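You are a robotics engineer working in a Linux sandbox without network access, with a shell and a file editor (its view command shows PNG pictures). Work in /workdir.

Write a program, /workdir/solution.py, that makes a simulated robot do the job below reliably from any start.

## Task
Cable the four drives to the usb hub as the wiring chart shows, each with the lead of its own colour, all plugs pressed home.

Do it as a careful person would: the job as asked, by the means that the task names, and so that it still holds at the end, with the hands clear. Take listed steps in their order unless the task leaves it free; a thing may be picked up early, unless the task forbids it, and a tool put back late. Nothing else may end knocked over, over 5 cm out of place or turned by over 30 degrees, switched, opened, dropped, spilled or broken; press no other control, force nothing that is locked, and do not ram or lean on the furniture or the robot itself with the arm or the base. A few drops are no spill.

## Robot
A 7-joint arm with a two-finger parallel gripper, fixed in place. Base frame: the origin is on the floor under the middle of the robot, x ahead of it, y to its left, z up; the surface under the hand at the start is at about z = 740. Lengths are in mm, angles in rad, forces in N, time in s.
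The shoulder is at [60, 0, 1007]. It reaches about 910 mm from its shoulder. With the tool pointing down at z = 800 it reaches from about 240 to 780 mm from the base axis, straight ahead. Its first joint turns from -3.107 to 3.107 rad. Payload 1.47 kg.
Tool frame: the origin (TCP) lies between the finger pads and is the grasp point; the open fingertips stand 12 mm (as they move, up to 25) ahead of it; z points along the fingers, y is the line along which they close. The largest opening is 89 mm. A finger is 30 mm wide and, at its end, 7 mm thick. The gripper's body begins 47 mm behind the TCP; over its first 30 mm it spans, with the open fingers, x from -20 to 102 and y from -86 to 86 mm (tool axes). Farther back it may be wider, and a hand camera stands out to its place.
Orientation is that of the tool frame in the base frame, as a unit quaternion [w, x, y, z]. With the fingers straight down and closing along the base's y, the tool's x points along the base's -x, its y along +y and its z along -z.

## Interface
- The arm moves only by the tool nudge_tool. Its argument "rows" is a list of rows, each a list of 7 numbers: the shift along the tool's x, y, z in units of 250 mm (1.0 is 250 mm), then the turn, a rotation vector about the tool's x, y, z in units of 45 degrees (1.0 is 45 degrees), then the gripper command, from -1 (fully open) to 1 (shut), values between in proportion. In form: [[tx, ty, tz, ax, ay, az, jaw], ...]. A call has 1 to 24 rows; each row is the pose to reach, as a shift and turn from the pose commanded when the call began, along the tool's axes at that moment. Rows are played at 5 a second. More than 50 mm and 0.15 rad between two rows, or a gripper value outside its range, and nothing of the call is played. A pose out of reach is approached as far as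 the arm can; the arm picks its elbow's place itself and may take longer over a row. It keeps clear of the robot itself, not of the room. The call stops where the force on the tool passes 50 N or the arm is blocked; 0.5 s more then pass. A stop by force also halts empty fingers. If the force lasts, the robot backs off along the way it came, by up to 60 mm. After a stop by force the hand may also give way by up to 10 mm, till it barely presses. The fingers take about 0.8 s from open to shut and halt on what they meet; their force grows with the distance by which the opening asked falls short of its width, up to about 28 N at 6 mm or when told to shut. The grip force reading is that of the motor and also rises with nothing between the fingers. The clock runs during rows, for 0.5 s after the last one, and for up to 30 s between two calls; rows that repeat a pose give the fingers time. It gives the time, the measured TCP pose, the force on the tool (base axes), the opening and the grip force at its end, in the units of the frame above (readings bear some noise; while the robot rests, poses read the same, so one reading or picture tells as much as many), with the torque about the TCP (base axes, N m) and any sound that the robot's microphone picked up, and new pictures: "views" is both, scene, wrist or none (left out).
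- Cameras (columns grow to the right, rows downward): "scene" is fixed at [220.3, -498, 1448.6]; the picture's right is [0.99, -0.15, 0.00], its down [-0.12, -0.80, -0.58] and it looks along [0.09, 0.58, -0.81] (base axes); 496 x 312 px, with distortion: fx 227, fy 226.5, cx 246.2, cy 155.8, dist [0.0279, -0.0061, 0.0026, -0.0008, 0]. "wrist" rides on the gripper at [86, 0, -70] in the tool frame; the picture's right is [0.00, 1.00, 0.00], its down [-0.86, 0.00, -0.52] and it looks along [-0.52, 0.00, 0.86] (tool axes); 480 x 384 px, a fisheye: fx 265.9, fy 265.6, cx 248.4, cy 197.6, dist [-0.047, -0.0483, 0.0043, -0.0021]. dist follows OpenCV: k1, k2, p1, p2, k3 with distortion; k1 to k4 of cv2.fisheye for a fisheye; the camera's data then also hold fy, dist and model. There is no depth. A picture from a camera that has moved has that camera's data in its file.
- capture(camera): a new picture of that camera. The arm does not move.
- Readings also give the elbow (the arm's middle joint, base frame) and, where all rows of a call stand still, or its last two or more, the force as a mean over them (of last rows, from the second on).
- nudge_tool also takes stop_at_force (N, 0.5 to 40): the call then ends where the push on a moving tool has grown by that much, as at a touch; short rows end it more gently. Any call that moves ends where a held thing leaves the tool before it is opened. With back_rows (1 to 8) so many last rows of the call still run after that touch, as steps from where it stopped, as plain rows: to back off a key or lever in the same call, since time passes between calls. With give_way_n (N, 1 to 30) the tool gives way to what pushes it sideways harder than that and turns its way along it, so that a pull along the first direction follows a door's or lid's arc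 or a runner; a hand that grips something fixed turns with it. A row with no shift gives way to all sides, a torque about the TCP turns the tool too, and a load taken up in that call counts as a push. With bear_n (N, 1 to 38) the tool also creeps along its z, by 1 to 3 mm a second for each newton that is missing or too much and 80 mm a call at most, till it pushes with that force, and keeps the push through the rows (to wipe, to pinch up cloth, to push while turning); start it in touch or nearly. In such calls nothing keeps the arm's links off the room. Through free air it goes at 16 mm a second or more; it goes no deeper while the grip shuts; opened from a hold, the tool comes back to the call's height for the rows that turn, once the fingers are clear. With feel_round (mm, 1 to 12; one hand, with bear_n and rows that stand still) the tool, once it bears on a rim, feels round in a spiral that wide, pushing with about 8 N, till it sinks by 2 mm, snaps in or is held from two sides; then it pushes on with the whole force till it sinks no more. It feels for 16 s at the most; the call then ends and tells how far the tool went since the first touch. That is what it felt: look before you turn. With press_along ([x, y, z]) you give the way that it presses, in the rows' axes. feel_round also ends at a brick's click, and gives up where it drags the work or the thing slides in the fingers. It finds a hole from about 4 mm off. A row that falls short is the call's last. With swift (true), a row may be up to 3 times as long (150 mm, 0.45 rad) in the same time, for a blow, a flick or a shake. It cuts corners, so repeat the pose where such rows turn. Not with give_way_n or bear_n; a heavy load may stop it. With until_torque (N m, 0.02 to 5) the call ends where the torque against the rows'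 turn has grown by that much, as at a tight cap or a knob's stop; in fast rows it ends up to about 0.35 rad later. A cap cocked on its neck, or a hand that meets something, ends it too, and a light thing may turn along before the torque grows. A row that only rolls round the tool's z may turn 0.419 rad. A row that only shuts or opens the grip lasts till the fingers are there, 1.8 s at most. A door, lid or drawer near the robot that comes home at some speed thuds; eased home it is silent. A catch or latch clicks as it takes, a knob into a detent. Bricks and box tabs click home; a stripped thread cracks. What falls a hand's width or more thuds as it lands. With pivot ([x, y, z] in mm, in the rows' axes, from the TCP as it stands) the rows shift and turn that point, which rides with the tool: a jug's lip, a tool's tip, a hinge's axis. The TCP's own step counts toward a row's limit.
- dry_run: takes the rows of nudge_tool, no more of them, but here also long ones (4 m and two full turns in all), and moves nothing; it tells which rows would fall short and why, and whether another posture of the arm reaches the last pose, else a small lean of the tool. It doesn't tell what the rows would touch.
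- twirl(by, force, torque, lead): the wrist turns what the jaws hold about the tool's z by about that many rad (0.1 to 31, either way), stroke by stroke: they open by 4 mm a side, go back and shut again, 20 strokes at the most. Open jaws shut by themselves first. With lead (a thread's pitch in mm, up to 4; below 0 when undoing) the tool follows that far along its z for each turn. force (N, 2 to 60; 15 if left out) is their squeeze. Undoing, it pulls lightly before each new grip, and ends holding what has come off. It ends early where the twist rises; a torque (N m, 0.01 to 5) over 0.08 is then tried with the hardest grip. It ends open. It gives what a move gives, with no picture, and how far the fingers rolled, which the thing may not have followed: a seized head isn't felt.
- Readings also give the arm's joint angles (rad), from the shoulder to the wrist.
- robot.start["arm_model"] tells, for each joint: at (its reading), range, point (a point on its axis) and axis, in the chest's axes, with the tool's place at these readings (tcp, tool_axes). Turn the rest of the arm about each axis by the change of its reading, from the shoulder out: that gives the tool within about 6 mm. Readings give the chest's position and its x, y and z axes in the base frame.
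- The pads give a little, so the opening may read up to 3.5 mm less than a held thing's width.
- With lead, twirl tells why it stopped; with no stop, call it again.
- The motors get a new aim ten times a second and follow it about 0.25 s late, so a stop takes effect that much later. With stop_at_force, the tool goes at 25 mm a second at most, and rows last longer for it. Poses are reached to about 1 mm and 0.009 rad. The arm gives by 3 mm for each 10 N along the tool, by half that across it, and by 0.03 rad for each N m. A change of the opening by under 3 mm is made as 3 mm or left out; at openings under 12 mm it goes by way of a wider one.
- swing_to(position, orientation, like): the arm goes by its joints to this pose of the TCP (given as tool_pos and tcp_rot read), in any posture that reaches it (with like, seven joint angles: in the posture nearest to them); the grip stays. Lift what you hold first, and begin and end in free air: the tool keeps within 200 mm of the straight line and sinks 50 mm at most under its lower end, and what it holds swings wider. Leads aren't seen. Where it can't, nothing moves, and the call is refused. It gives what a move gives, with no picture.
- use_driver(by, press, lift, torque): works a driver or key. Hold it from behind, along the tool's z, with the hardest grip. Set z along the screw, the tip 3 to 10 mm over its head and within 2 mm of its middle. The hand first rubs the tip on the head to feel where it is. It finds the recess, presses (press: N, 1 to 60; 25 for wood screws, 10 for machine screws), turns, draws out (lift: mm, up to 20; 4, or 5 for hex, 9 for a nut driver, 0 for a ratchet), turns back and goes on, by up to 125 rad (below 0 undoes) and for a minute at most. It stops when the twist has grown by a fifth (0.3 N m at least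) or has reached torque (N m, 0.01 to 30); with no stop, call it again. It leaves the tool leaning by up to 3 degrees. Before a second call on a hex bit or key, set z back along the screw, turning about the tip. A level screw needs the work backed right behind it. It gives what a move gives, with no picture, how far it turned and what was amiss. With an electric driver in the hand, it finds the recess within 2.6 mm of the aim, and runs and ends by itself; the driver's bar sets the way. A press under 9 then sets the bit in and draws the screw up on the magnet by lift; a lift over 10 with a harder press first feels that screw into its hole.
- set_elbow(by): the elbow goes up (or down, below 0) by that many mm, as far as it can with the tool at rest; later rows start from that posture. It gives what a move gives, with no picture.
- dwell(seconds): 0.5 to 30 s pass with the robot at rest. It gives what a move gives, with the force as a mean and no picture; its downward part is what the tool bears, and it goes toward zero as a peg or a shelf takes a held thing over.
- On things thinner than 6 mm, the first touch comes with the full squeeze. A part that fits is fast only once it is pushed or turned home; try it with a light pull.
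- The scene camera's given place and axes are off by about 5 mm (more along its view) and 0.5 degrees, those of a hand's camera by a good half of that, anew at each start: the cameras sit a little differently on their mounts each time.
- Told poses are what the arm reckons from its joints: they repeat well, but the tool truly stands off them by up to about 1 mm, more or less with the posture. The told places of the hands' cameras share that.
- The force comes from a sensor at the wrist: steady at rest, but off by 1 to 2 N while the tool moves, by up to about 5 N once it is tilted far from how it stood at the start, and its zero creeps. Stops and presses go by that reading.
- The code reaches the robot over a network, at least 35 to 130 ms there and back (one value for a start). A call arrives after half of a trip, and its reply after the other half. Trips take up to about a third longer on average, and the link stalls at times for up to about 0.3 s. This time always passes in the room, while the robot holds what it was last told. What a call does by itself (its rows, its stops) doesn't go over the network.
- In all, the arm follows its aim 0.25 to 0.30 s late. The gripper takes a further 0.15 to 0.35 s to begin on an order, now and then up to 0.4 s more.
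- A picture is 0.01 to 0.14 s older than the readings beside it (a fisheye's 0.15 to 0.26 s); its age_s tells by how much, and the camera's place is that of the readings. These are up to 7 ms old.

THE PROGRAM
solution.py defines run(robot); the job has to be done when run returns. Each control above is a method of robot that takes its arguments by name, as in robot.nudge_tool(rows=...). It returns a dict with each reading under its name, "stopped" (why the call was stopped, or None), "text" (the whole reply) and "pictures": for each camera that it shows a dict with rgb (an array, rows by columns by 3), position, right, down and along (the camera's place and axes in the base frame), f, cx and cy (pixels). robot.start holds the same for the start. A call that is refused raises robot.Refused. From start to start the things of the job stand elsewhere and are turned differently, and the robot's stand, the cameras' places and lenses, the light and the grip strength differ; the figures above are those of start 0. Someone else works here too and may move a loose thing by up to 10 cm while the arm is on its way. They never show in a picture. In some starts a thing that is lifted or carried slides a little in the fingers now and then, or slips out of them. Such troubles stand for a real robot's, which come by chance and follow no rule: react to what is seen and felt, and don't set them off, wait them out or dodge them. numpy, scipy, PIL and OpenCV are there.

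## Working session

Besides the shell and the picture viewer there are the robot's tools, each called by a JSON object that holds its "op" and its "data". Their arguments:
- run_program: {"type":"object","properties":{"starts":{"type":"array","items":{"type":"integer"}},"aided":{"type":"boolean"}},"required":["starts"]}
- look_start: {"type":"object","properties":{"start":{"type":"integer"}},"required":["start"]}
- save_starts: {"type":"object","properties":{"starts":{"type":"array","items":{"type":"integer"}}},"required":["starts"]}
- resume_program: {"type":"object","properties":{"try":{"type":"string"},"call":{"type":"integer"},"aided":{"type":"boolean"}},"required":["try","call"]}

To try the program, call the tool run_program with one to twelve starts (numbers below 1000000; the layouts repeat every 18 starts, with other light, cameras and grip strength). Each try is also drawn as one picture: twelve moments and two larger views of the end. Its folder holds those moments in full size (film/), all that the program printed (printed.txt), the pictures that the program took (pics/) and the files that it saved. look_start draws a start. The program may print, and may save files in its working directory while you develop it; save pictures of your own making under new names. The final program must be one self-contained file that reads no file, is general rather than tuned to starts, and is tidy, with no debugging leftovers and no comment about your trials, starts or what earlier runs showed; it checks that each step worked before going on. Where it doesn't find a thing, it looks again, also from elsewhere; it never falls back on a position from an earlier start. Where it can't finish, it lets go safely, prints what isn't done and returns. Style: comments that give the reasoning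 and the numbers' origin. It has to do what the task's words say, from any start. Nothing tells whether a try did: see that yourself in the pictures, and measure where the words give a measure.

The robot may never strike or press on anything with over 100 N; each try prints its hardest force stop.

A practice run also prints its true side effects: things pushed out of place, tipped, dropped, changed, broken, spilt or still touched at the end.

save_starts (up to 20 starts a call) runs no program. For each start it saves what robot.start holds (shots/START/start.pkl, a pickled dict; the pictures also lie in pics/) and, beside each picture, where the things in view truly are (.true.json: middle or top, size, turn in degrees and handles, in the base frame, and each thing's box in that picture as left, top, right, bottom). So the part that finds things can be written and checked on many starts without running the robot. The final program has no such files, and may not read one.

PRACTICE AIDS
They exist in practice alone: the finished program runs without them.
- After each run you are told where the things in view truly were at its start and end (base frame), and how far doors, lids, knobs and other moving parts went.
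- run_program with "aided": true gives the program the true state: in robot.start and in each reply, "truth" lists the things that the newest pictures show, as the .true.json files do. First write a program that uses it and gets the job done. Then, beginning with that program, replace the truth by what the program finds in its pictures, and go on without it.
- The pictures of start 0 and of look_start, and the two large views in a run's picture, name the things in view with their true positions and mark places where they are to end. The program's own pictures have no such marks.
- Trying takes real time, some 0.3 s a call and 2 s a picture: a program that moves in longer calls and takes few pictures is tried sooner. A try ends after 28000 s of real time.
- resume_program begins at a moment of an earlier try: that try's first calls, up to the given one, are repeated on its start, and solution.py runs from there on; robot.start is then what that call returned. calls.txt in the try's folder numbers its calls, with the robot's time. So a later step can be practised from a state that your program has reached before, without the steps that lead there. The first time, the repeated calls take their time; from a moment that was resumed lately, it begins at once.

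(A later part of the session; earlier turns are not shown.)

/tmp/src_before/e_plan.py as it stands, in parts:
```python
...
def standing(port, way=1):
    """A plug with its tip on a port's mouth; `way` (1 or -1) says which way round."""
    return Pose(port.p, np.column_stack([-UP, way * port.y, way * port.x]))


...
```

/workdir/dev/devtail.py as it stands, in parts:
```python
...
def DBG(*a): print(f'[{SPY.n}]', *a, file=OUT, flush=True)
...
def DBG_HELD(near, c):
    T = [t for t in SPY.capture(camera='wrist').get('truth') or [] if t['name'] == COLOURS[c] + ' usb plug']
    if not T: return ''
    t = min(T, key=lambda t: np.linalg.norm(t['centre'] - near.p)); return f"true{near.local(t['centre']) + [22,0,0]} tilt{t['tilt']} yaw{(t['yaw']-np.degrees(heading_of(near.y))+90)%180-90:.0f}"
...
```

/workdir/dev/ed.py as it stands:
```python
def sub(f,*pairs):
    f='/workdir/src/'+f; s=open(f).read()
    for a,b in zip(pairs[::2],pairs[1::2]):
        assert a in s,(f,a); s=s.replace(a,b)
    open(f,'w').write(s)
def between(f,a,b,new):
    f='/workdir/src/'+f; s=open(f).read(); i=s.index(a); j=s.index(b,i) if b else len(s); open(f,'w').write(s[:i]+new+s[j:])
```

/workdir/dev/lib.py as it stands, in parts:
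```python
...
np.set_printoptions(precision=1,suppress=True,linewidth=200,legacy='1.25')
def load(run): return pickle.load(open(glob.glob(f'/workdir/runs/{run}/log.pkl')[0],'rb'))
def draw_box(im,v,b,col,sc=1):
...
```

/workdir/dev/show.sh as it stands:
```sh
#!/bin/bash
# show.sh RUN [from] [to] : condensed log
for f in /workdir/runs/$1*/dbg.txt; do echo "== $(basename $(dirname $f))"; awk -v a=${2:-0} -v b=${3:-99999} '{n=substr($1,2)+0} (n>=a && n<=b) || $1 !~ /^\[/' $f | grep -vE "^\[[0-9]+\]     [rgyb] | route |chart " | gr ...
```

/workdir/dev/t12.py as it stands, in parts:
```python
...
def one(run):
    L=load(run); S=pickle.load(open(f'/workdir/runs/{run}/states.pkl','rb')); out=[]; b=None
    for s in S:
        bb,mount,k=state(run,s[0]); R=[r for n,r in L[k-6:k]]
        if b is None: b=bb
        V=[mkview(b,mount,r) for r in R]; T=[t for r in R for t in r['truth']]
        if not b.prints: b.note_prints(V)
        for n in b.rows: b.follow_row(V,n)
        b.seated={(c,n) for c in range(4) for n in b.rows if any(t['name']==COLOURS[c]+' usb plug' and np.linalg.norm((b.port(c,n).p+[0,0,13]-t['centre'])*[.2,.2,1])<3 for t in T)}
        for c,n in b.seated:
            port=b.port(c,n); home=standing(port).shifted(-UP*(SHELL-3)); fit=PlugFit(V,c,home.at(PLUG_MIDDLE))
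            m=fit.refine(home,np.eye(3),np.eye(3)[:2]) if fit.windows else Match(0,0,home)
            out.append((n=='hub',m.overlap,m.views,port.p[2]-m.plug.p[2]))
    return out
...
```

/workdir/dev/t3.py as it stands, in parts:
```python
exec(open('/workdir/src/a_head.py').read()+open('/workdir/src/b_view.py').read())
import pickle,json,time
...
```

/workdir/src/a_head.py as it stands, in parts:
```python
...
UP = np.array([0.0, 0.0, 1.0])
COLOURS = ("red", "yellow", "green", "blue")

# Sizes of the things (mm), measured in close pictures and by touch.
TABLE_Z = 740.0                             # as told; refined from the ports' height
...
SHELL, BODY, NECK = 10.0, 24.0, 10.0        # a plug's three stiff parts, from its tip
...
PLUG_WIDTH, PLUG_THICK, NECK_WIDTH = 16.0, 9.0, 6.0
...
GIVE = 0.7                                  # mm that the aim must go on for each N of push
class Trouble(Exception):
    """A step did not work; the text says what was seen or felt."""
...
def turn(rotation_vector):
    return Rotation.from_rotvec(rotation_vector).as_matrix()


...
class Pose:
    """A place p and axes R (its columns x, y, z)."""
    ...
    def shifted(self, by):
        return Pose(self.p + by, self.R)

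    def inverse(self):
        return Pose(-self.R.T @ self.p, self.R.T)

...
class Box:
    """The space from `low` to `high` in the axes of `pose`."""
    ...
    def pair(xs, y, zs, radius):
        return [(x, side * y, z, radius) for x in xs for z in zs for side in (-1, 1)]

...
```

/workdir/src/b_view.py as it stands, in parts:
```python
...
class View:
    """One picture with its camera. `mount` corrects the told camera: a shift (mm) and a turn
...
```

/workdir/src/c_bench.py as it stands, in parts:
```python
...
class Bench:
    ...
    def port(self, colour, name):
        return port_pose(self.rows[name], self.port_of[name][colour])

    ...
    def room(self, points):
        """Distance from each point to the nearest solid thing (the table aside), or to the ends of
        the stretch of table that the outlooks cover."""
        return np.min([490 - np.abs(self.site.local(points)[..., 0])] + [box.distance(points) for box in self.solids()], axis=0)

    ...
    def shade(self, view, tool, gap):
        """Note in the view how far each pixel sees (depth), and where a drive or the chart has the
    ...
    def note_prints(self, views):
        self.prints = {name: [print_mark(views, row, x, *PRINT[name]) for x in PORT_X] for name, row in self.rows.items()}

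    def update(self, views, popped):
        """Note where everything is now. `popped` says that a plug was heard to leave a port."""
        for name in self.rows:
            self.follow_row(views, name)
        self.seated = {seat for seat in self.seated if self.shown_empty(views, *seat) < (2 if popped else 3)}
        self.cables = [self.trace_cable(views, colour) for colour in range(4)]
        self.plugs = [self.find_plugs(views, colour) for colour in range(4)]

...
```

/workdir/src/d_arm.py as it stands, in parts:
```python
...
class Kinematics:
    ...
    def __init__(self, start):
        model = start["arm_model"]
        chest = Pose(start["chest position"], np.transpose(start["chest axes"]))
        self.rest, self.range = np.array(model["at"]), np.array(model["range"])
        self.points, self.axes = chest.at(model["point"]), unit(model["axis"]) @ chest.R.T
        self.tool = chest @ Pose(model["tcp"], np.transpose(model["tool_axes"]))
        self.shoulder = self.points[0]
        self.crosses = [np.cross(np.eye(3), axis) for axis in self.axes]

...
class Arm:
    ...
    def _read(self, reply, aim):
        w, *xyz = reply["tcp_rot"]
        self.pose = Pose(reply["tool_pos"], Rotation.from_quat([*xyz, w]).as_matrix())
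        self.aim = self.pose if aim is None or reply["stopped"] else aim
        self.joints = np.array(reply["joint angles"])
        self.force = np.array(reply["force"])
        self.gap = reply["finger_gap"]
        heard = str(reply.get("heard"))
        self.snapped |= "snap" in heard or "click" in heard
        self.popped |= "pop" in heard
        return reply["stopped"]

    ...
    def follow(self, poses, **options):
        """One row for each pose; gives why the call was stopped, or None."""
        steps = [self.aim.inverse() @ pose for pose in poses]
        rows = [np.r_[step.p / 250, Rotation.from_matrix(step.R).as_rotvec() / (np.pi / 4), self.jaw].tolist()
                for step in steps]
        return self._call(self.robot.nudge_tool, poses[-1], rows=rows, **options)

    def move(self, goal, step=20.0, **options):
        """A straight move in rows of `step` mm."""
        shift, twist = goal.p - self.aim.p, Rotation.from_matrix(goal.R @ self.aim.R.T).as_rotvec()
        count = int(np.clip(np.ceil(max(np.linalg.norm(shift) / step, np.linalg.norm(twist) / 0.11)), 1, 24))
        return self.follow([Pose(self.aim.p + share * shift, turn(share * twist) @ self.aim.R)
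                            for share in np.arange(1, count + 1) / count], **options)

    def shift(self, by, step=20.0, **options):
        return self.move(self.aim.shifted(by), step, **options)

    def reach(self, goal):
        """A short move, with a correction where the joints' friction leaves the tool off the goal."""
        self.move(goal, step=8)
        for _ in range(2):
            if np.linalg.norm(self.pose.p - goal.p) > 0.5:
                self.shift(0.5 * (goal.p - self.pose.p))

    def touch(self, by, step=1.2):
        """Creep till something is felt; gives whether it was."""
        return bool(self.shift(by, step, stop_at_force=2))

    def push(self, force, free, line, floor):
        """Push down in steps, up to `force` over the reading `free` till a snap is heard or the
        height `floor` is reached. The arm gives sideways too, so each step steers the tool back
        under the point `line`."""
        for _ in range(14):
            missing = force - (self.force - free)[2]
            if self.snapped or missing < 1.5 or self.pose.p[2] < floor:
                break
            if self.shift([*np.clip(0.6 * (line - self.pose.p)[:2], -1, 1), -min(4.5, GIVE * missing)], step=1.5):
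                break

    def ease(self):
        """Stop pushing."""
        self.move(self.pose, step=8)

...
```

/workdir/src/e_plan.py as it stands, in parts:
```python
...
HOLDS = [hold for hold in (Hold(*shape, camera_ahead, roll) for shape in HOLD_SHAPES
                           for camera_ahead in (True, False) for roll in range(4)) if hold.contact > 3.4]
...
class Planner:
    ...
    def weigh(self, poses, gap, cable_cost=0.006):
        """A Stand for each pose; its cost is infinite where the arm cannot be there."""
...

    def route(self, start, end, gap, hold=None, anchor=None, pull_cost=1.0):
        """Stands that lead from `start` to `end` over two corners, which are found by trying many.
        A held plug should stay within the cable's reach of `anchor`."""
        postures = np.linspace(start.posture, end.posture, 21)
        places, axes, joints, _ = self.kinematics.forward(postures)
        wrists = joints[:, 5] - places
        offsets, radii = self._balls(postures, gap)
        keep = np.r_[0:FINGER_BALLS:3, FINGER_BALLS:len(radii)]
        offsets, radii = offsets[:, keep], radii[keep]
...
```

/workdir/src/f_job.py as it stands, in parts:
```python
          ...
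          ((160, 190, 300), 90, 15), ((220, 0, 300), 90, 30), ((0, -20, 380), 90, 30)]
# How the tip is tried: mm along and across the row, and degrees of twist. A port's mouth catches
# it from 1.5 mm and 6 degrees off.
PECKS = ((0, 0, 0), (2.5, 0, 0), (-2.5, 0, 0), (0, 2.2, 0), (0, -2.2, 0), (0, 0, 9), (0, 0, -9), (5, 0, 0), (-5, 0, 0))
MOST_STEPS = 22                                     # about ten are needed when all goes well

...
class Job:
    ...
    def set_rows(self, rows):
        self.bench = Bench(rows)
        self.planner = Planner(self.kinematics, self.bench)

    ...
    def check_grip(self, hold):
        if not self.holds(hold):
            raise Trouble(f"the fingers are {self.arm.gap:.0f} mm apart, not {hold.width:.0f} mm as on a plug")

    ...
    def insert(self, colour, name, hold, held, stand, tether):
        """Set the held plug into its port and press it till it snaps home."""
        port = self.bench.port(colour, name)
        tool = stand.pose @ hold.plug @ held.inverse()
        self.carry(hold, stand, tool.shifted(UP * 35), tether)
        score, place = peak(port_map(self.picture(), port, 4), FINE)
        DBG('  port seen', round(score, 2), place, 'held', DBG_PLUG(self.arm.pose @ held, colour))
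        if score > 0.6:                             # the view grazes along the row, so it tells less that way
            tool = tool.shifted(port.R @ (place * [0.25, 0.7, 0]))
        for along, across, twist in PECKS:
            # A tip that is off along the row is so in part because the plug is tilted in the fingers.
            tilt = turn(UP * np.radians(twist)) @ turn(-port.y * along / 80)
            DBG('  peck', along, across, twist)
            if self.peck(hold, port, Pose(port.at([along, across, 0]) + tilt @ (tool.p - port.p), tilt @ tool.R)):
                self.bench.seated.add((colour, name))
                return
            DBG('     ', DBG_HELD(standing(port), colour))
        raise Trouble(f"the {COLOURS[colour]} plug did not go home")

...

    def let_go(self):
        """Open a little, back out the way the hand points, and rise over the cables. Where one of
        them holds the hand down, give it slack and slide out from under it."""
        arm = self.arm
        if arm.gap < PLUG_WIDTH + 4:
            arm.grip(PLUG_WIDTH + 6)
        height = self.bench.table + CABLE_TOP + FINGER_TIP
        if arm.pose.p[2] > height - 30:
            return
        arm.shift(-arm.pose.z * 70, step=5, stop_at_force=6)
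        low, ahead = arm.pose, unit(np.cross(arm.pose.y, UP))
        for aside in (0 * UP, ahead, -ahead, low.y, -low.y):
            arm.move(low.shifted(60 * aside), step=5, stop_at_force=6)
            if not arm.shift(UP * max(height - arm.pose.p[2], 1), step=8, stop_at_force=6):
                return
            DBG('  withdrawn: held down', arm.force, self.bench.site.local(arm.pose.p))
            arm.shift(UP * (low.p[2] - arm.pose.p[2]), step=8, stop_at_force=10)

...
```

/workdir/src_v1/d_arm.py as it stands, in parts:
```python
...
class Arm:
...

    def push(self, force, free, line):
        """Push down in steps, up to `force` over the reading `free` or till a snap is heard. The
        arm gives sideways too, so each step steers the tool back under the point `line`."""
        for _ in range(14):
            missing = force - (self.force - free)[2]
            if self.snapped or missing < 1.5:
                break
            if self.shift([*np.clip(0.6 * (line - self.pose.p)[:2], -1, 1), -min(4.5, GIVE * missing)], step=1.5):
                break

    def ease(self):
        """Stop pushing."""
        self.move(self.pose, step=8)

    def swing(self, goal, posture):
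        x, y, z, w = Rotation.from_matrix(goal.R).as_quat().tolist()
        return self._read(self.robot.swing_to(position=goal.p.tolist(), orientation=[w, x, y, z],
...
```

```bash
cd /workdir && export OMP_NUM_THREADS=1; rm -rf /tmp/src_before; cp -r src /tmp/src_before; cat > /tmp/e.py <<'E'
exec(open('/workdir/dev/ed.py').read())
between('d_arm.py','    def push(self','    def ease(self','''    def push(self, force, free, line):
        """Push down in steps, up to `force` over the reading `free`, till a snap is heard. The arm
        gives sideways too, so each step steers the tool back under the point `line`. Gives whether
        the push stayed straight: a plug that buckles thrusts sideways and pries the fingers open."""
        gap = self.gap
        for _ in range(14):
            missing = force - (self.force - free)[2]
            if np.hypot(*(self.force - free)[:2]) > 5.5 or abs(self.gap - gap) > 0.8 or (line - self.pose.p)[2] > SHELL + 4:
                return False
            if self.snapped or missing < 1.5:
                return True
            if self.shift([*np.clip(0.6 * (line - self.pose.p)[:2], -1, 1), -min(4, GIVE * missing)], step=1.5):
                return False
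        return True

''')
sub('a_head.py','''    def inverse(self):''','''    def turned(self, rotation_vector, about):
        R = turn(rotation_vector)
        return Pose(about + R @ (self.p - about), R @ self.R)

    def inverse(self):''')
between('f_job.py','        for along, across, twist in PECKS:','    def let_go(self','''        twists = self.planner.twists(tool.shifted(-UP * 3), port) if hold.by_neck else []
        for along, across in PECKS:
            # A tip that is off along the row is so in part because the plug is tilted in the fingers.
            DBG('  peck', along, across)
            if self.peck(hold, port, tool.turned(-port.y * along / 80, port.p).shifted(port.R @ [along, across, 0]), twists):
                self.bench.seated.add((colour, name))
                return
            DBG('     ', DBG_HELD(standing(port), colour))
        raise Trouble(f"the {COLOURS[colour]} plug did not go home")

    def peck(self, hold, port, aim, twists):
        """One try at a port, on whose mouth the tip should stand with the hand at `aim`. Gives
        whether the plug snapped home; if not, it is lifted again."""
        arm = self.arm
        arm.snapped = False
        arm.move(aim.shifted(UP * 6), step=4, stop_at_force=4)
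        arm.reach(Pose([*aim.p[:2], max(aim.p[2] + 6, arm.pose.p[2] + 1)], aim.R))
        self.check_grip(hold)
        free = arm.force
        arm.touch(aim.p - UP * 10 - arm.pose.p)
        touched = arm.pose.p
        DBG('    touch', (touched - aim.p) @ port.R, 'free', free)

        def sinks(force, depth):
            straight = arm.push(force, free, touched)
            DBG('    ', force, 'sink', round(touched[2] - arm.pose.p[2], 1), (arm.force - free) @ port.R, arm.gap, arm.snapped)
            return straight and touched[2] - arm.pose.p[2] > depth

        if not sinks(12, 0.8) and twists and not arm.snapped:
            # A round neck may sit rolled in the fingers. Twisted to and fro, the tip drops in where
            # it lines up, and from then on the port keeps it square.
            arm.follow([arm.aim.turned(UP * angle, port.p) for angle in twists])
            DBG('     twisted', np.degrees([max(twists), min(twists)]), round(touched[2] - arm.pose.p[2], 1), (arm.force - free) @ port.R, arm.gap)
        # A tip on the rim does not sink, so it is pressed no harder.
        if sinks(12, 0.8) and sinks(22, 1.8) and sinks(32, 3.5):
            sinks(42, 0)
        deep = arm.pose.p[2] < aim.p[2] - SHELL + 1.5
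        arm.ease()
        if arm.snapped:
            return True
        # Where no snap was heard, a plug that is all the way in and withstands a light pull is home too.
        return bool(arm.shift(UP * (aim.p[2] + 6 - arm.pose.p[2]), step=1.5, stop_at_force=4)) and deep and arm.pose.p[2] < aim.p[2] - 5

''')
between('f_job.py','# How the tip is tried','MOST_STEPS','''# Where the tip is tried, in mm along and across the row. A port's mouth catches it from 1.5 mm off.
PECKS = ((0, 0), (2.5, 0), (-2.5, 0), (0, 2.2), (0, -2.2), (5, 0), (-5, 0))
''')
sub('e_plan.py','''    def route(self''','''    def twists(self, tool, port):
        """Angles that turn the hand to and fro about a port, by up to half a rad where there is room."""
        def swing(side):
            angles = side * np.arange(0.1, 0.55, 0.1)
            stands = self.weigh([tool.turned(UP * angle, port.p) for angle in angles], NECK_WIDTH)
            out = [angle for angle, _ in itertools.takewhile(lambda pair: np.isfinite(pair[1].cost), zip(angles, stands))]
            return out + out[-2::-1] + [0.0]

        return swing(1) + swing(-1)

    def route(self''')
E
python3 /tmp/e.py
cat > dev/resume.py <<'E'

def restore(robot, run, call, jaw):
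    import pickle
    st = pickle.load(open(f"/workdir/shots/{int(run.split('start')[1]) % 18}/start.pkl", 'rb'))
    try: st = pickle.load(open(f'/workdir/runs/{run}/start.pkl', 'rb'))
    except Exception: pass
    robot.start = dict(robot.start); robot.start.setdefault('arm_model', st['arm_model'])
    job = Job(robot); job.arm.jaw = jaw
    SS = pickle.load(open(f'/workdir/runs/{run}/states.pkl', 'rb')); L = pickle.load(open(f'/workdir/runs/{run}/log.pkl', 'rb'))
    prints = None
    for S in (SS[0], [s for s in SS if s[0] <= call][-1]):
        job.mount = S[2]; job.set_rows({k: Pose(*v) for k, v in S[3].items()}); b = job.bench
        b.chart = Box((-240, -85, -10), (180, 245, 0), Pose(*S[4])); b.seated = S[5]; b.port_of = {'hub': [2, 0, 3, 1], 'bank': [0, 1, 2, 3]}
        views = []
        for n, r in L[S[1] - 6:S[1]]:
            w, *xyz = r['tcp_rot']; v = View(r['pictures']['wrist'], job.mount); b.shade(v, Pose(r['tool_pos'], Rotation.from_quat([*xyz, w]).as_matrix()), r['finger_gap']); views.append(v)
        if prints is None: b.note_prints(views); prints = b.prints
    b.prints = prints; b.update(views, False)
    return job
def which(robot, cases):
    import re
    for case in cases:
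        for l in open(f'/workdir/runs/{case[0]}/trace.txt'):
            if int(l.split()[0]) > case[1]: break
            p = eval(re.search(r'p=(\[.*?\])', l)[1])
        if np.linalg.norm(np.subtract(p, robot.start['tool_pos'])) < 6: return case
E
cat > dev/x1.py <<'E'
exec(open('/workdir/dev/resume.py').read())
def run(robot):
    r,n,c,name,h=which(robot,[('022_start9',276,1,'hub','N22/15a0'),('022_start6',302,1,'hub','N38/20a0'),('022_start5',426,0,'hub','N58/4a0'),('022_start11',390,2,'bank','N68/8a0')])
    job=restore(robot,r,n,1.0); port=job.bench.port(c,name); hold=[x for x in HOLDS if x.name==h][0]
    tool=job.arm.pose.shifted(-UP*35); twists=job.planner.twists(tool.shifted(-UP*3),port); DBG(DBG_HELD(standing(port),c))
    for along,across in PECKS[:5]:
        DBG('peck',along,across)
        ok=job.peck(hold, port, tool.turned(-port.y * along / 80, port.p).shifted(port.R @ [along, across, 0]), twists)
        DBG(DBG_HELD(standing(port),c))
        if ok: break
E
dev/build.sh dev/x1.py; head -3 runs/022_start9/calls.txt | cut -c1-100; sed -n 276,279p runs/022_start9/calls.txt | cut -c1-100
```

```text
1745 solution.py
1 0.0 s capture
2 2.5 s swing_to
3 4.5 s swing_to
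276 355.7 s swing_to
277 355.8 s capture
278 358.1 s nudge_tool
279 358.8 s nudge_tool
```

{"op": "resume_program", "data": {"try": "022_start9", "call": 276, "aided": true}}

```text
start 9: the program ran to its end; ended at 381 s after 13 calls; force stops 0; side effects: wire yellow lead a is still touched; wire yellow lead is still touched; picture: runs/023_start9/film.png
truly, at the start (base frame, mm): red usb lead middle [379.0, 324.0, 743.0]; red usb plug middle [258.0, 226.0, 744.0], turned -46.0 degrees; red usb plug middle [482.0, 440.0, 744.0], turned -46.0 degrees; yellow usb lead middle [141.0, 593.0, 743.0]; yellow usb plug middle [63.0, 458.0, 744.0], turned -35.0 degrees; yellow usb plug middle [240.0, 713.0, 744.0], turned -35.0 degrees; green usb lead middle [194.0, 535.0, 743.0]; green usb plug middle [94.0, 416.0, 744.0], turned -45.0 degrees; green usb plug middle [312.0, 636.0, 744.0], turned -45.0 degrees; blue usb lead middle [424.0, 294.0, 743.0]; blue usb plug middle [295.0, 208.0, 744.0], turned -52.0 degrees; blue usb plug middle [538.0, 401.0, 744.0], turned -52.0 degrees; usb hub middle [215.0, 372.0, 764.0], turned -46.0 degrees; drive bank middle [315.0, 467.0, 785.0], turned -43.0 degrees
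truly, at the end (base frame, mm): red usb lead middle [379.0, 324.0, 743.0]; red usb plug middle [258.0, 226.0, 744.0], turned -46.0 degrees; red usb plug middle [482.0, 440.0, 744.0], turned -46.0 degrees; yellow usb lead middle [210.0, 463.0, 892.0]; yellow usb plug middle [168.0, 415.0, 801.0], turned -136.0 degrees; yellow usb plug middle [278.0, 458.0, 843.0], turned -134.0 degrees; green usb lead middle [194.0, 535.0, 743.0]; green usb plug middle [94.0, 416.0, 744.0], turned -45.0 degrees; green usb plug middle [312.0, 636.0, 744.0], turned -45.0 degrees; blue usb lead middle [266.0, 365.0, 894.0]; blue usb plug middle [198.0, 385.0, 801.0], turned -136.0 degrees; blue usb plug middle [338.0, 400.0, 843.0], turned 45.0 degrees; usb hub middle [215.0, 372.0, 764.0], turned -46.0 degrees; drive bank middle [315.0, 467.0, 785.0], turned -43.0 degrees; wiring chart middle [480.0, 711.0, 873.0], turned -52.0 degrees; power pack middle [544.0, 262.0, 753.0], turned 49.0 degrees
truly, parts that move: brown card box left side turns from 90 (shut) to 0 (open) degrees: 0 at the start, 0 to 0 on the way, 0 at the end; brown card box left front ear turns from 90 (shut) to 0 (open) degrees: -0 at the start, -0 to -0 on the way, -0 at the end; door lever turns from 0 (shut) to 40 (open) degrees: -0 at the start, -0 to -0 on the way, -0 at the end; brown card box left back ear turns from 90 (shut) to 0 (open) degrees: 0 at the start, 0 to 0 on the way, 0 at the end; brown card box left lid wing turns from 90 (shut) to 0 (open) degrees: 0 at the start, 0 to 0 on the way, 0 at the end
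real 66 cpu 10
```

{"op": "resume_program", "data": {"try": "022_start6", "call": 302, "aided": true}}

```text
start 6: the program ran to its end; ended at 469 s after 42 calls; force stops 0; side effects: wire yellow lead a is still touched; wire yellow lead is still touched; picture: runs/024_start6/film.png
truly, at the start (base frame, mm): red usb lead middle [393.0, 371.0, 743.0]; red usb plug middle [266.0, 281.0, 744.0], turned -50.0 degrees; red usb plug middle [504.0, 480.0, 744.0], turned -50.0 degrees; yellow usb lead middle [167.0, 633.0, 743.0]; yellow usb plug middle [55.0, 525.0, 744.0], turned -51.0 degrees; yellow usb plug middle [294.0, 722.0, 744.0], turned -50.0 degrees; green usb lead middle [222.0, 533.0, 743.0]; green usb plug middle [137.0, 403.0, 744.0], turned -38.0 degrees; green usb plug middle [326.0, 648.0, 744.0], turned -38.0 degrees; blue usb lead middle [499.0, 338.0, 743.0]; blue usb plug middle [404.0, 216.0, 744.0], turned -33.0 degrees; blue usb plug middle [574.0, 475.0, 744.0], turned -33.0 degrees; brown card box left front ear middle [514.0, 122.0, 741.0], turned to -0.0 degrees (shut 90.0, open 0.0); brown card box inner wall middle [564.0, 5.0, 741.0], turned to 0.0 degrees (shut 90.0, open 0.0); brown card box wall top middle [581.0, 22.0, 741.0], turned to -0.0 degrees (shut 90.0, open 0.0); brown card box left side middle [583.0, 191.0, 741.0], turned to 0.0 degrees (shut 90.0, open 0.0)
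truly, at the end (base frame, mm): red usb lead middle [393.0, 371.0, 743.0]; red usb plug middle [266.0, 281.0, 744.0], turned -50.0 degrees; red usb plug middle [504.0, 480.0, 744.0], turned -50.0 degrees; yellow usb lead middle [260.0, 495.0, 899.0]; yellow usb plug middle [221.0, 454.0, 804.0], turned -135.0 degrees; yellow usb plug middle [329.0, 496.0, 843.0], turned -134.0 degrees; green usb lead middle [222.0, 533.0, 743.0]; green usb plug middle [137.0, 403.0, 744.0], turned -38.0 degrees; green usb plug middle [326.0, 648.0, 744.0], turned -38.0 degrees; blue usb lead middle [331.0, 408.0, 885.0]; blue usb plug middle [253.0, 423.0, 801.0], turned 44.0 degrees; blue usb plug middle [390.0, 439.0, 843.0], turned 45.0 degrees; usb hub middle [270.0, 411.0, 764.0], turned -45.0 degrees; drive bank middle [366.0, 505.0, 785.0], turned -43.0 degrees; power pack middle [580.0, 297.0, 753.0], turned 49.0 degrees; wiring chart middle [559.0, 734.0, 873.0], turned -46.0 degrees
truly, parts that move: brown card box left front ear turns from 90 (shut) to 0 (open) degrees: -0 at the start, -0 to -0 on the way, -0 at the end; brown card box inner wall turns from 90 (shut) to 0 (open) degrees: 0 at the start, 0 to 0 on the way, 0 at the end; brown card box wall top turns from 90 (shut) to 0 (open) degrees: -0 at the start, -0 to -0 on the way, -0 at the end; brown card box left side turns from 90 (shut) to 0 (open) degrees: 0 at the start, 0 to 0 on the way, 0 at the end; door lever turns from 0 (shut) to 40 (open) degrees: -0 at the start, -0 to -0 on the way, -0 at the end; brown card box left back ear turns from 90 (shut) to 0 (open) degrees: 0 at the start, 0 to 0 on the way, 0 at the end; brown card box left lid wing turns from 90 (shut) to 0 (open) degrees: 0 at the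 start, 0 to 0 on the way, 0 at the end
real 197 cpu 9
```

{"op": "resume_program", "data": {"try": "022_start11", "call": 390, "aided": true}}

```text
start 11: the program ran to its end; ended at 625 s after 64 calls; force stops 0; side effects: wire green lead a is still touched; picture: runs/025_start11/film.png
truly, at the start (base frame, mm): red usb lead middle [497.0, 43.0, 743.0]; red usb plug middle [341.0, 25.0, 744.0], turned -78.0 degrees; red usb plug middle [644.0, 89.0, 744.0], turned -78.0 degrees; yellow usb lead middle [484.0, 291.0, 744.0]; yellow usb plug middle [339.0, 348.0, 744.0], turned -115.0 degrees; yellow usb plug middle [619.0, 215.0, 744.0], turned -110.0 degrees; green usb lead middle [480.0, 302.0, 743.0]; green usb plug middle [327.0, 286.0, 744.0], turned -97.0 degrees; green usb plug middle [634.0, 295.0, 744.0], turned -91.0 degrees; blue usb lead middle [483.0, -43.0, 743.0]; blue usb plug middle [330.0, -22.0, 744.0], turned -93.0 degrees; blue usb plug middle [639.0, -39.0, 744.0], turned -93.0 degrees; drive bank middle [502.0, 141.0, 785.0], turned -89.0 degrees; usb hub middle [372.0, 159.0, 764.0], turned -92.0 degrees; wiring chart middle [792.0, 196.0, 873.0], turned -89.0 degrees; power pack middle [520.0, -150.0, 753.0], turned 4.0 degrees
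truly, at the end (base frame, mm): red usb lead middle [497.0, 43.0, 743.0]; red usb plug middle [341.0, 25.0, 744.0], turned -78.0 degrees; red usb plug middle [644.0, 89.0, 744.0], turned -78.0 degrees; yellow usb lead middle [392.0, 186.0, 892.0]; yellow usb plug middle [469.0, 162.0, 843.0], turned -178.0 degrees; yellow usb plug middle [370.0, 222.0, 801.0], turned 0.0 degrees; green usb lead middle [418.0, 100.0, 908.0]; green usb plug middle [468.0, 115.0, 863.0], turned -179.0 degrees; green usb plug middle [366.0, 96.0, 801.0], turned 177.0 degrees; blue usb lead middle [390.0, 95.0, 853.0]; blue usb plug middle [369.0, 180.0, 801.0], turned 178.0 degrees; drive bank middle [502.0, 141.0, 785.0], turned -89.0 degrees; usb hub middle [372.0, 159.0, 764.0], turned -92.0 degrees; power pack middle [520.0, -150.0, 753.0], turned 4.0 degrees; wiring chart middle [793.0, 196.0, 873.0], turned -89.0 degrees; brown card box left side middle [447.0, -227.0, 741.0], turned to 0.0 degrees (shut 90.0, open 0.0)
truly, parts that move: brown card box left side turns from 90 (shut) to 0 (open) degrees: 0 at the start, 0 to 0 on the way, 0 at the end; brown card box left front ear turns from 90 (shut) to 0 (open) degrees: -0 at the start, -0 to -0 on the way, -0 at the end; door lever turns from 0 (shut) to 40 (open) degrees: -0 at the start, -0 to -0 on the way, -0 at the end; brown card box left back ear turns from 90 (shut) to 0 (open) degrees: 0 at the start, 0 to 0 on the way, 0 at the end; brown card box left lid wing turns from 90 (shut) to 0 (open) degrees: 0 at the start, 0 to 0 on the way, 0 at the end
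real 272 cpu 10
```

```bash
cd /workdir; dev/show.sh '02[345]' | head -90
```

```text
== 023_start9
[1] true[-34.4 0.4 0.7] tilt2 yaw-8
[1] peck 0 0
[6] touch [0.3 -0.3 -1.7] free [-0.9 -1.6 -0.5]
[8] 12 sink 0.7 [0.1 -0.6 14.9] 6.0 False
[9] twisted [28.6 -28.6] 5.3 [0.8 0.9 4.7] 6.0
[10] 12 sink 6.4 [1.9 -0.2 11.5] 6.0 False
[11] 22 sink 9.3 [0.5 -0.6 14.8] 6.0 True
[11] 32 sink 9.3 [0.5 -0.6 14.8] 6.0 True
[11] 42 sink 9.3 [0.5 -0.6 14.8] 6.0 True
[13] true[9.6 0.4 0.7] tilt2 yaw0
== 024_start6
[1] true[-31.4 0.8 -3.2] tilt3 yaw-23
[1] peck 0 0
[6] touch [-0.1 -0.4 3.1] free [0.2 0.9 -0.1]
[8] 12 sink 0.0 [0.4 -0.4 12.1] 5.5 False
[9] twisted [28.6 -28.6] 1.8 [0.4 1.3 8.9] 5.5
[10] 12 sink 1.9 [-0.2 1.6 13.2] 5.5 False
[12] 22 sink 2.3 [-0.7 2. 22.7] 5.5 False
[15] 32 sink 7.0 [-1.3 1.1 33. ] 5.5 False
[16] 42 sink 7.2 [-1.7 0.3 41.2] 5.5 False
[19] true[-7.4 0.8 -3.2] tilt7 yaw-17
[19] peck 2.5 0
[24] touch [-0.1 0.3 -2.6] free [0. 0.8 0. ]
[26] 12 sink 0.0 [-0.1 -1.9 10.9] 5.5 False
[27] twisted [28.6 -28.6] 0.7 [0.3 -1.3 11.6] 6.1
[27] 12 sink 0.7 [0.3 -1.3 11.6] 6.1 False
[30] true[-8.4 -0.6 1.1] tilt12 yaw-19
[30] peck -2.5 0
[33] touch [0. 0.1 -2.9] free [0. 1. 0.3]
[35] 12 sink 0.1 [1.3 -1.7 12.9] 6.1 False
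[36] twisted [28.6 -28.6] 4.4 [2. -0.9 5.4] 6.1
[37] 12 sink 4.5 [2.8 -3.3 13.9] 6.1 False
[39] 22 sink 5.7 [4.9 -4.7 24.1] 6.1 False
[42] true[6.6 0.1 -2.5] tilt5 yaw-0
== 025_start11
[0] searched hub [-0.1 0.2 0. ] 11
[1] true[-35. 0.4 0.7] tilt2 yaw19
[1] peck 0 0
[5] touch [-0.1 0.3 -0.6] free [-0.3 0.1 0.4]
[7] 12 sink 0.2 [0.3 -2. 11.7] 5.7 False
[8] twisted [28.6 -28.6] 1.9 [-2. 0.1 8.6] 5.9
[9] 12 sink 2.0 [-1.6 -0.6 12.2] 5.9 False
[11] 22 sink 2.0 [-2.5 -1.4 22.5] 5.9 False
[13] 32 sink 2.5 [-2.9 -0.7 32. ] 5.9 False
[16] true[-8. 1.4 -0.3] tilt4 yaw14
[16] peck 2.5 0
[21] touch [0.1 -0.3 -1.6] free [-0.4 0.4 0.4]
[23] 12 sink 0.0 [0.5 -3.8 14.2] 5.9 False
[24] twisted [28.6 -28.6] 0.5 [-1.6 -1.7 11. ] 5.9
[24] 12 sink 0.5 [-1.6 -1.7 11. ] 5.9 False
[27] true[-8. 1.3 2.7] tilt8 yaw19
[27] peck -2.5 0
[32] touch [-0.1 0.4 -2.3] free [-0.3 0.5 0.2]
[34] 12 sink 0.3 [0.9 -2.4 11.8] 5.9 False
[35] twisted [28.6 -28.6] 2.4 [-1.2 -0.6 7.2] 5.9
[36] 12 sink 2.4 [-2. -2.8 12.8] 5.9 False
[37] 22 sink 2.4 [-2.8 -5.9 20.4] 5.9 False
[40] true[1. 1.4 -2.3] tilt5 yaw2
[40] peck 0 2.2
[45] touch [0. -0.1 -2.3] free [-0.4 0.2 0.6]
[47] 12 sink 0.2 [-0.6 -5.2 13.7] 5.9 False
[48] twisted [28.6 -28.6] 1.5 [-0.6 -2. 10.7] 5.9
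[48] 12 sink 1.5 [-0.6 -2. 10.7] 5.9 False
[50] 22 sink 2.3 [-5. -5.3 22.4] 5.9 False
[53] true[-10. 3.4 0.8] tilt17 yaw-1
[53] peck 0 -2.2
[56] touch [0.6 0.1 -5.6] free [-0.4 0.1 0.2]
[60] 12 sink 7.8 [-1.2 -4.5 13.8] 5.9 False
[60] 12 sink 7.8 [-1.2 -4.5 13.8] 5.9 False
[61] 22 sink 8.0 [-1.7 -7.1 20.1] 5.9 False
[64] true[-11. -2.7 4.7] tilt27 yaw0
```

```bash
cd /workdir; for f in runs/02[12]*/dbg.txt; do awk '/ DO /{h=$5; k=$6} /gripped/ && h ~ /^B/ {printf "%s %s %s %s; ", h, substr(k,1,1), $3, $(NF-1)}' $f; done; echo
```

```text
B0/4a0 s 16.1 tilt90; B15/4b0 s 16.1 tilt90; B0/4a0 s 15.8 tilt90; B0/4b0 s 15.8 tilt90; B-40/4b0 s 16.1 tilt90; B0/4a0 s 16.1 tilt90; B15/4a0 s 16.1 tilt90; B0/4a0 s 16.1 tilt90; B0/4b0 s 16.1 tilt90; B0/4a0 s 16.1 tilt90; B0/4a0 s 16.1 tilt90; B-20/4a0 s 16.1 tilt72; B40/7a3 d 0.0 tilt107; B30/7b3 s 4.0 tilt90; B15/7b3 s 9.2 tilt109; B0/4a0 s 16.5 tilt89; B15/7a3 s 9.3 tilt74; B50/7a3 d 8.7 tilt81; B0/4a0 s 16.1 tilt90; B0/4a0 s 16.1 tilt90; B-20/4a0 s 16.1 tilt90; B-20/4a0 s 16.5 tilt6; B-40/4a0 s 9.2 tilt113; B-40/4b0 s 18.1 tilt108; B15/4a0 s 15.9 tilt90; B15/4a0 s 15.9 tilt72; B15/4a0 s 9.2 tilt87; B0/7a3 s 8.9 tilt84; B0/4a0 s 16.1 tilt90; B0/4a0 s 17.1 tilt69; B0/4a0 s 16.1 tilt72; B0/4a0 s 17.5 tilt80; B15/4a0 s 16.8 tilt80; B15/4a0 s 16.4 tilt83; B30/4b0 s 16.0 tilt90; B15/4b0 s 16.0 tilt90; B0/4a0 s 16.0 tilt61; B0/4b0 s 16.0 tilt72; B0/4a0 s 15.9 tilt90; B0/4a0 s 16.0 tilt90; B0/4a0 s 16.0 tilt90; B50/4a0 s 17.3 tilt13; B30/7b3 s 9.2 tilt9; B0/7b3 s 8.7 tilt75; B0/7b3 s 9.2 tilt79; 
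```

```bash
cd /workdir && ls src_v1; grep -n "def " src_v1/*job*.py | head -30; awk '/def insert/,/def (steps|choose|options|work)/' src_v1/*job*.py | cut -c1-170 | head -75; for r in 009_start4 011_start1 011_start11 011_start17; do echo == $r; cat runs/$r/printed.txt runs/$r/dbg.txt 2>/dev/null | grep -iE "press|trouble|snap|depth" | cut -c1-130 | head -14; done
```

```text
a_head.py
b_view.py
c_bench.py
d_arm.py
e_plan.py
f_job.py
4:    def __init__(self, robot):
11:    def here(self):
14:    def swing(self, stand, slack=12):
19:    def travel(self, stand, **carrying):
23:    def picture(self):
29:    def look(self, place, heading, lean):
48:    def set_rows(self, rows):
52:    def find_bench(self):
77:    def feel_hub_top(self):
89:    def survey(self):
99:    def take(self, plug, colour, hold, stand):
135:    def sight_plug(self, views, plug, colour):
142:    def check_grip(self, hold):
146:    def lay_down(self, colour, hold, stand, **tether):
153:    def insert(self, colour, name, hold, held, stand, **tether):
185:    def press(self, colour, name):
211:    def withdraw(self):
218:    def tether(self, plug, colour):
226:    def drawback(self, plug, colour, name):
243:    def advance(self):
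273:    def work(self):
291:def run(robot):
    def insert(self, colour, name, hold, held, stand, **tether):
        """Set the held plug into its port, so deep that it stays."""
        port = self.bench.port(colour, name)
        tool = stand.pose @ hold.plug @ held.inverse()
        self.travel(self.planner.beside(stand, tool.shifted(UP * 35)), hold=hold, **tether)
        self.check_grip(hold)
        view = self.picture()
        score, place = peak(port_map(view, port, 4, 0.25), 0.25)
        DBG('  port seen', round(score, 2), place, 'held', DBG_PLUG(self.arm.pose @ held, colour))
        self.arm.snapped = False
        for offset in ((0, 0), (2.5, 0), (-2.5, 0), (0, 2.5), (0, -2.5), (5, 0), (-5, 0)):
            aim = tool.shifted(port.R @ [*offset, 0])
            if self.arm.move(aim.shifted(UP * 7), step=5, stop_at_force=10):
                raise Trouble("the hand met something over the port")
            self.arm.reach(aim.shifted(UP * 3.5))
            self.check_grip(hold)
            free, free_torque = self.arm.force, self.arm.torque
            self.arm.touch(-UP * 12)
            touched = self.arm.pose.p
            self.arm.push(12, free, touched)
            sink = touched[2] - self.arm.pose.p[2]
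            DBG('  peck', offset, 'touch', (touched - aim.p) @ port.R, 'sink', round(sink, 1), (self.arm.force - free) @ port.R, self.arm.snapped, 'lever', round((np.cros
            if self.arm.snapped or sink > 0.8:
                self.arm.push(22, free, touched)
                sink = touched[2] - self.arm.pose.p[2]
                DBG_SHOT()
                DBG('  pushed', round(sink, 1), (self.arm.force - free) @ port.R, self.arm.snapped, DBG_PLUG(self.arm.pose @ held, colour))
            self.arm.ease()
            if self.arm.snapped or sink > 2.2:
                return
        raise Trouble(f"the {COLOURS[colour]} plug did not enter its port")

    def press(self, colour, name):
        """Let go of a plug that stands in its port and, unless it has snapped home, press on its
        shoulders with the fingers' lowest corner, as the grip alone would slip."""
        port = self.bench.port(colour, name)
        self.arm.grip(PLUG_WIDTH + 3)
        if not self.arm.snapped:
            R = self.arm.aim.R
            corner = R @ [-np.sign(R[2, 0]) * FINGER_HALF, 0, FINGER_TIP]
            above = Pose(port.p + UP * (SHELL + BODY) - corner, R)
            # First in, then up: so the plug stays between the fingers and cannot topple.
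            self.arm.move(above.shifted(-UP * 20), step=6)
            self.arm.reach(above)
            self.arm.grip(8)
            DBG_SHOT()
            free = self.arm.force
            self.arm.touch(-UP * 13)
            touched = port.local(self.arm.pose.p + corner)
            if touched[2] > BODY - 1.5:
                self.arm.push(42, free, above.p)
            DBG('  pressed', touched, port.local(self.arm.pose.p + corner), (self.arm.force - free) @ port.R, self.arm.snapped)
            self.arm.move(self.arm.pose.shifted(UP * 3), step=8)
            self.arm.grip(PLUG_WIDTH + 3)
        if not self.arm.snapped:
            raise Trouble(f"the {COLOURS[colour]} plug did not snap home")
        self.bench.seated.add((colour, name))

    def withdraw(self):
        """Back out the way the hand points."""
        stopped = self.arm.shift(-self.arm.pose.z * 70, step=5, stop_at_force=6)
        DBG('  withdrawn', stopped and stopped[:60])

    # -- choosing what to do

    def tether(self, plug, colour):
        """Where the lead's other end is, and how much it matters not to pull at it."""
        for c, name in self.bench.seated:
            if c == colour:
                return dict(anchor=bend_of(standing(self.bench.port(c, name))) - UP * SHELL, pull_cost=1.0)
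        others = [other for other in self.bench.plugs[colour] if other is not plug]
        return dict(anchor=bend_of(others[0] if others else plug), pull_cost=0.02)

    def drawback(self, plug, colour, name):
        """What speaks against plugging this end into this row now."""
== 009_start4
== 011_start1
== 011_start11
== 011_start17
```

```bash
cd /workdir && grep -hE "pushed|pressed|snap home|did not enter" runs/01[2-8]*/dbg.txt runs/01[2-8]*/printed.txt 2>/dev/null | sed -E 's/ +/ /g' | cut -c1-130 | awk '!s[$0]++' | head -70; grep -hcE "peck" runs/015*/dbg.txt | tr '\n' ' '
```

```text
[89] pushed 4.8 [-0.5 -1.2 18. ] False
[106] pressed 31.0 25.2 [-0.4 -0.4 1.1] True
[242] TROUBLE the blue plug did not enter its port
[85] pushed 7.9 [-1.1 1.1 10.4] True
[186] pushed 1.7 [-0.5 -1.1 17.8] False
[201] pressed 33.9 31.0 [ 0. -0.1 0.8] False
[204] TROUBLE the blue plug did not snap home
[329] pushed 3.9 [-0.9 -0.7 17.8] False
[343] pressed 29.7 24.9 [-2. 1.2 13.4] True
[403] pushed 3.1 [-2.5 1.2 18. ] False
[423] pressed 23.1 14.8 [ 0.9 -1.5 33.7] False
[426] TROUBLE the yellow plug did not snap home
[79] pushed 7.1 [-1.1 -2.7 11.8] True err[-0.6 0.4 -0.4] tdip90 dip90 roll-0
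[135] pushed 4.9 [ 0.5 -4.7 21.9] False err[-0.2 0.3 -0.2] tdip87 dip89 roll1
[143] pressed [ 0.4 -0.1 21.3] [ 0.4 -0.1 21.3] [0.3 0. 0.2] False
[145] TROUBLE the blue plug did not snap home
[197] pushed 2.2 [ 0.7 -8.7 23.7] False err[-0.9 -1.1 -0.4] tdip79 dip89 roll-1
[214] pushed 1.9 [ 4.8 -8.7 22.7] False err[-0.6 -0.9 1. ] tdip79 dip89 roll-1
[225] pushed 1.7 [ 1.8 -9. 21. ] False err[-0.4 -1.4 0.2] tdip80 dip89 roll-1
[248] TROUBLE the blue plug did not enter its port
[84] pushed 9.5 [ 1.1 -2.3 14.4] True err[-0.5 0.1 0.3] tdip88 dip89 roll-0
[173] pushed 0.9 [-3.1 -3.3 21.4] False err[-0.3 0.4 0.5] tdip89 dip88 roll-1
[183] pushed 0.9 [-0.6 -7. 24.1] False err[ 0.2 -0.1 0. ] tdip87 dip89 roll-0
[193] pushed 1.8 [-3.2 -9. 24.5] False err[ 0.5 -0.4 0.7] tdip88 dip88 roll-1
[202] pushed 1.0 [-1. -7.9 26. ] False err[ 0.6 -0.2 0.3] tdip87 dip89 roll-0
[212] pushed 1.7 [-1.9 -7.6 24.7] False err[1.1 0.6 1. ] tdip85 dip88 roll-1
[230] pushed 3.2 [-3.3 -7.3 22.8] False err[1.8 0.1 0.9] tdip82 dip88 roll-1
[239] pressed [-0.8 -0.1 21. ] [-0.8 -0.1 21. ] [ 0.1 -0.1 -0.1] False
[241] TROUBLE the blue plug did not snap home
[78] pushed 9.3 [-0.2 -5. 15.6] True err[-0. -0.1 -0.4] tdip87 dip89 roll-0
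[84] pushed 8.6 [-0.2 -0.4 13. ] True err[-0.8 0. 0.8] tdip87 dip89 roll-0
[134] pushed 9.5 [-0.3 -0.4 13.5] True err[-4.3 0.2 1.7] tdip90 dip89 roll1
[185] pushed 8.7 [ 0.1 -0.4 15.7] True err[-0.8 0.1 0.1] tdip90 dip89 roll-1
[235] pushed 4.9 [ 0. -2.9 20.6] False err[-0.4 0.2 -0.3] tdip84 dip89 roll-0
[244] pressed [ 0.4 0.4 21.4] [ 0.4 0.4 21.4] [0.4 0. 0.4] False
[246] TROUBLE the yellow plug did not snap home
[118] pushed 6.7 [-0.8 -2.5 11. ] True err[-1.8 -0.5 0.1] tdip88 dip89 roll-0
[169] pushed 8.0 [ 1.1 -1.7 11.9] True err[-0.4 0.1 0.2] tdip87 dip90 roll0
[88] pushed 4.1 [ 0.7 -4.7 21.3] False err[-0.4 -0.8 -0.5] tdip87 dip89 roll-0
[102] pressed [ 0.1 -0.2 30.8] [-2.1 4. 24.7] [-2.4 -4.2 36.1] True
[184] pushed 4.2 [ 2.5 -5.2 22.1] False err[0.3 0.2 0.6] tdip89 dip89 roll0
[195] pressed [-0.4 -0.5 29.7] [ 0.1 0.8 24.9] [-1. -4.5 19.7] True
[248] pushed 5.1 [-0.5 -6.4 23.1] False err[-0.4 -0. 0.8] tdip88 dip89 roll-0
[260] pressed [-0.4 0. 29. ] [ 0.3 0.5 24.7] [-0.4 -3. 18. ] True
[315] pushed 2.8 [-0.2 -2.6 22. ] False err[-0.3 0.3 1. ] tdip87 dip89 roll1
[337] pressed [ 0.5 0.5 31.7] [ 0.5 0.4 -0.4] [ 2.3 -16.9 42.8] False
[339] TROUBLE the yellow plug did not snap home
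0 9 0 8 1 4 2 5 
```

```bash
cd /workdir; dev/show.sh 022_start6 281 322 | head -30; dev/show.sh 022_start1 249 365 | grep -E "close|gripped|port seen|true" | head -20; cat dev/sv.py | cut -c1-260; cat dev/rt2.py | cut -c1-260
```

```text
== 022_start6
[281] SURVEY t 370.3 hub [270.5 411.2 788.6] -44.6 bank [366.4 505.3 830.6] ['bb', 'bh', 'yb']
[281] choices -7.2 yh21 N38/20a0; -3.5 yh21 None; 4.7 gb-116 None; 7.3 rb-114 None; 8.0 yFNone None; 9.5 rh-114 None;
[281] DO yellow hub N38/20a0 direct way -1
[285] close 0.92 err[-0. -0.4 -0.3] tdip43 dip41 roll0
[287] close 0.92 err[-0.1 -0.1 -0.4] tdip43 dip41 roll0
[289] close 0.94 err[-1.3 -1.3 -1.4] tdip43 dip41 roll0
[293] close 0.94 err[-0.3 -0.5 -0.6] tdip43 dip41 roll0
[298] gripped 5.5 true[-0.3 1. 0.1] tilt47 yaw-17
[303] port seen 0.9 [-1.4 -0.1 0. ] held err[0.7 -0.4 -0.1] tdip88 dip90 roll-0
[303] peck 0 0 0
[306] touch [-0.4 0.4 -1.2] free [0.1 0.8 -0.4]
[307] 12 sink 0.1 [0.8 -1.1 10.8] 5.5 False
[310] true[-6.4 0.2 -0.9] tilt1 yaw-23
[310] peck 2.5 0 0
[313] touch [0.2 -0.6 -1. ] free [0.1 0.7 0.1]
[315] 12 sink -0.2 [0.2 -3.5 13.6] 5.5 False
[318] true[-6.4 -0.5 1.2] tilt3 yaw-23
[318] peck -2.5 0 0
[321] touch [0.3 0.4 -1.1] free [0.1 0.6 -0.1]
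[253] close 0.92 err[0.2 -0.2 0.4] tdip30 dip26 roll0
[255] close 0.94 err[0. -0.7 0.3] tdip30 dip26 roll0
[257] close 0.94 err[0.1 -0.4 0.3] tdip30 dip26 roll0
[260] close 0.94 err[-0.6 -0.4 1.1] tdip28 dip26 roll0
[263] gripped 5.9 true[0.6 0.4 -1.1] tilt62 yaw1
[269] port seen 0.82 [2.2 2. 0. ] held err[0.2 0.2 0.7] tdip88 dip90 roll-0
[279] true[-6.3 1.9 0.7] tilt2 yaw1
[289] true[-6.3 2. 3.5] tilt4 yaw2
[299] true[-6.3 1.2 -0. ] tilt1 yaw1
[309] true[-6.3 3.4 2. ] tilt3 yaw2
[319] true[-6.3 -0.2 1.4] tilt5 yaw2
[327] true[-6.3 2. 2.1] tilt6 yaw10
[337] true[-5.3 0.6 2.1] tilt5 yaw-8
[345] true[-6.3 1.4 5.6] tilt9 yaw1
[250] close 0.95 err[-0. 0.1 0.3] tdip34 dip30 roll0
[255] gripped 5.9 true[0.1 0.8 -0.3] tilt56 yaw-1
[260] port seen 0.74 [-0.3 -0.5 0. ] held err[-0. 0.3 -0.2] tdip86 dip90 roll-0
[296] close 0.89 err[-1.3 0.6 1. ] tdip0 dip-0 roll0
[298] close 0.85 err[-1.5 0.3 1. ] tdip0 dip-0 roll0
[300] close 0.81 err[-2. 0.3 1. ] tdip0 dip-0 roll0
# sv.py cols scale RUN:call:side ... : the survey picture nearest to the given side (l, r, L, R = far, c)
exec(open('/workdir/dev/lib.py').read())
ims=[]; cache={}
for spec in sys.argv[3:]:
    run,call,sides=spec.split(':'); run=run if 'start' in run else run.replace('_','_start')
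    L=cache.setdefault(run,None) or load(run); cache[run]=L; b,mount,k=state(run,int(call))
    for s in sides:
        w=b.site.at({'l':(-220,0,300),'r':(220,0,300),'L':(-160,190,300),'R':(160,190,300),'c':(0,-20,380),'C':(0,150,380)}[s])
        n,r=min(L[k-6:k],key=lambda e:np.linalg.norm(e[1]['pictures']['wrist']['position']-w))
        im=cv2.resize(np.ascontiguousarray(r['pictures']['wrist']['rgb'][:300,20:470,::-1]),None,fx=float(sys.argv[2]),fy=float(sys.argv[2]),interpolation=cv2.INTER_CUBIC)
        cv2.putText(im,run[9:]+':'+call,(5,20),0,0.6,(0,0,255),2); ims.append(im)
mosaic(ims,int(sys.argv[1]))
exec(open('/workdir/dev/lib.py').read())
run_,call,c,hn=sys.argv[1],int(sys.argv[2]),int(sys.argv[3]),sys.argv[4]
L=load(run_); b,mount,k=state(run_,call); V=[mkview(b,mount,r) for n,r in L[k-6:k]]; b.note_prints(V); b.update(V,False)
K=Kinematics(pickle.load(open(f'runs/{run_}/start.pkl','rb'))); P=Planner(K,b); r=L[k-1][1]
hold=[h for h in HOLDS if h.name==hn][0]
g=[P.grasps(p,c).get(hold) for p in b.plugs[c]]; g=[x for x in g if x][0]; VERB=True
here=Stand(toolpose(r),np.array(r['joint angles'])); end=P.beside(g,stand_off(g.pose)); print(b.site.local(here.pose.p),here.posture,end.posture,g.cost)
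print(np.linalg.norm(K.forward(end.posture[None])[2][0,5]-K.shoulder))
for i in range(4): t=time.time(); P.route(here,end,18); print(time.time()-t)
```

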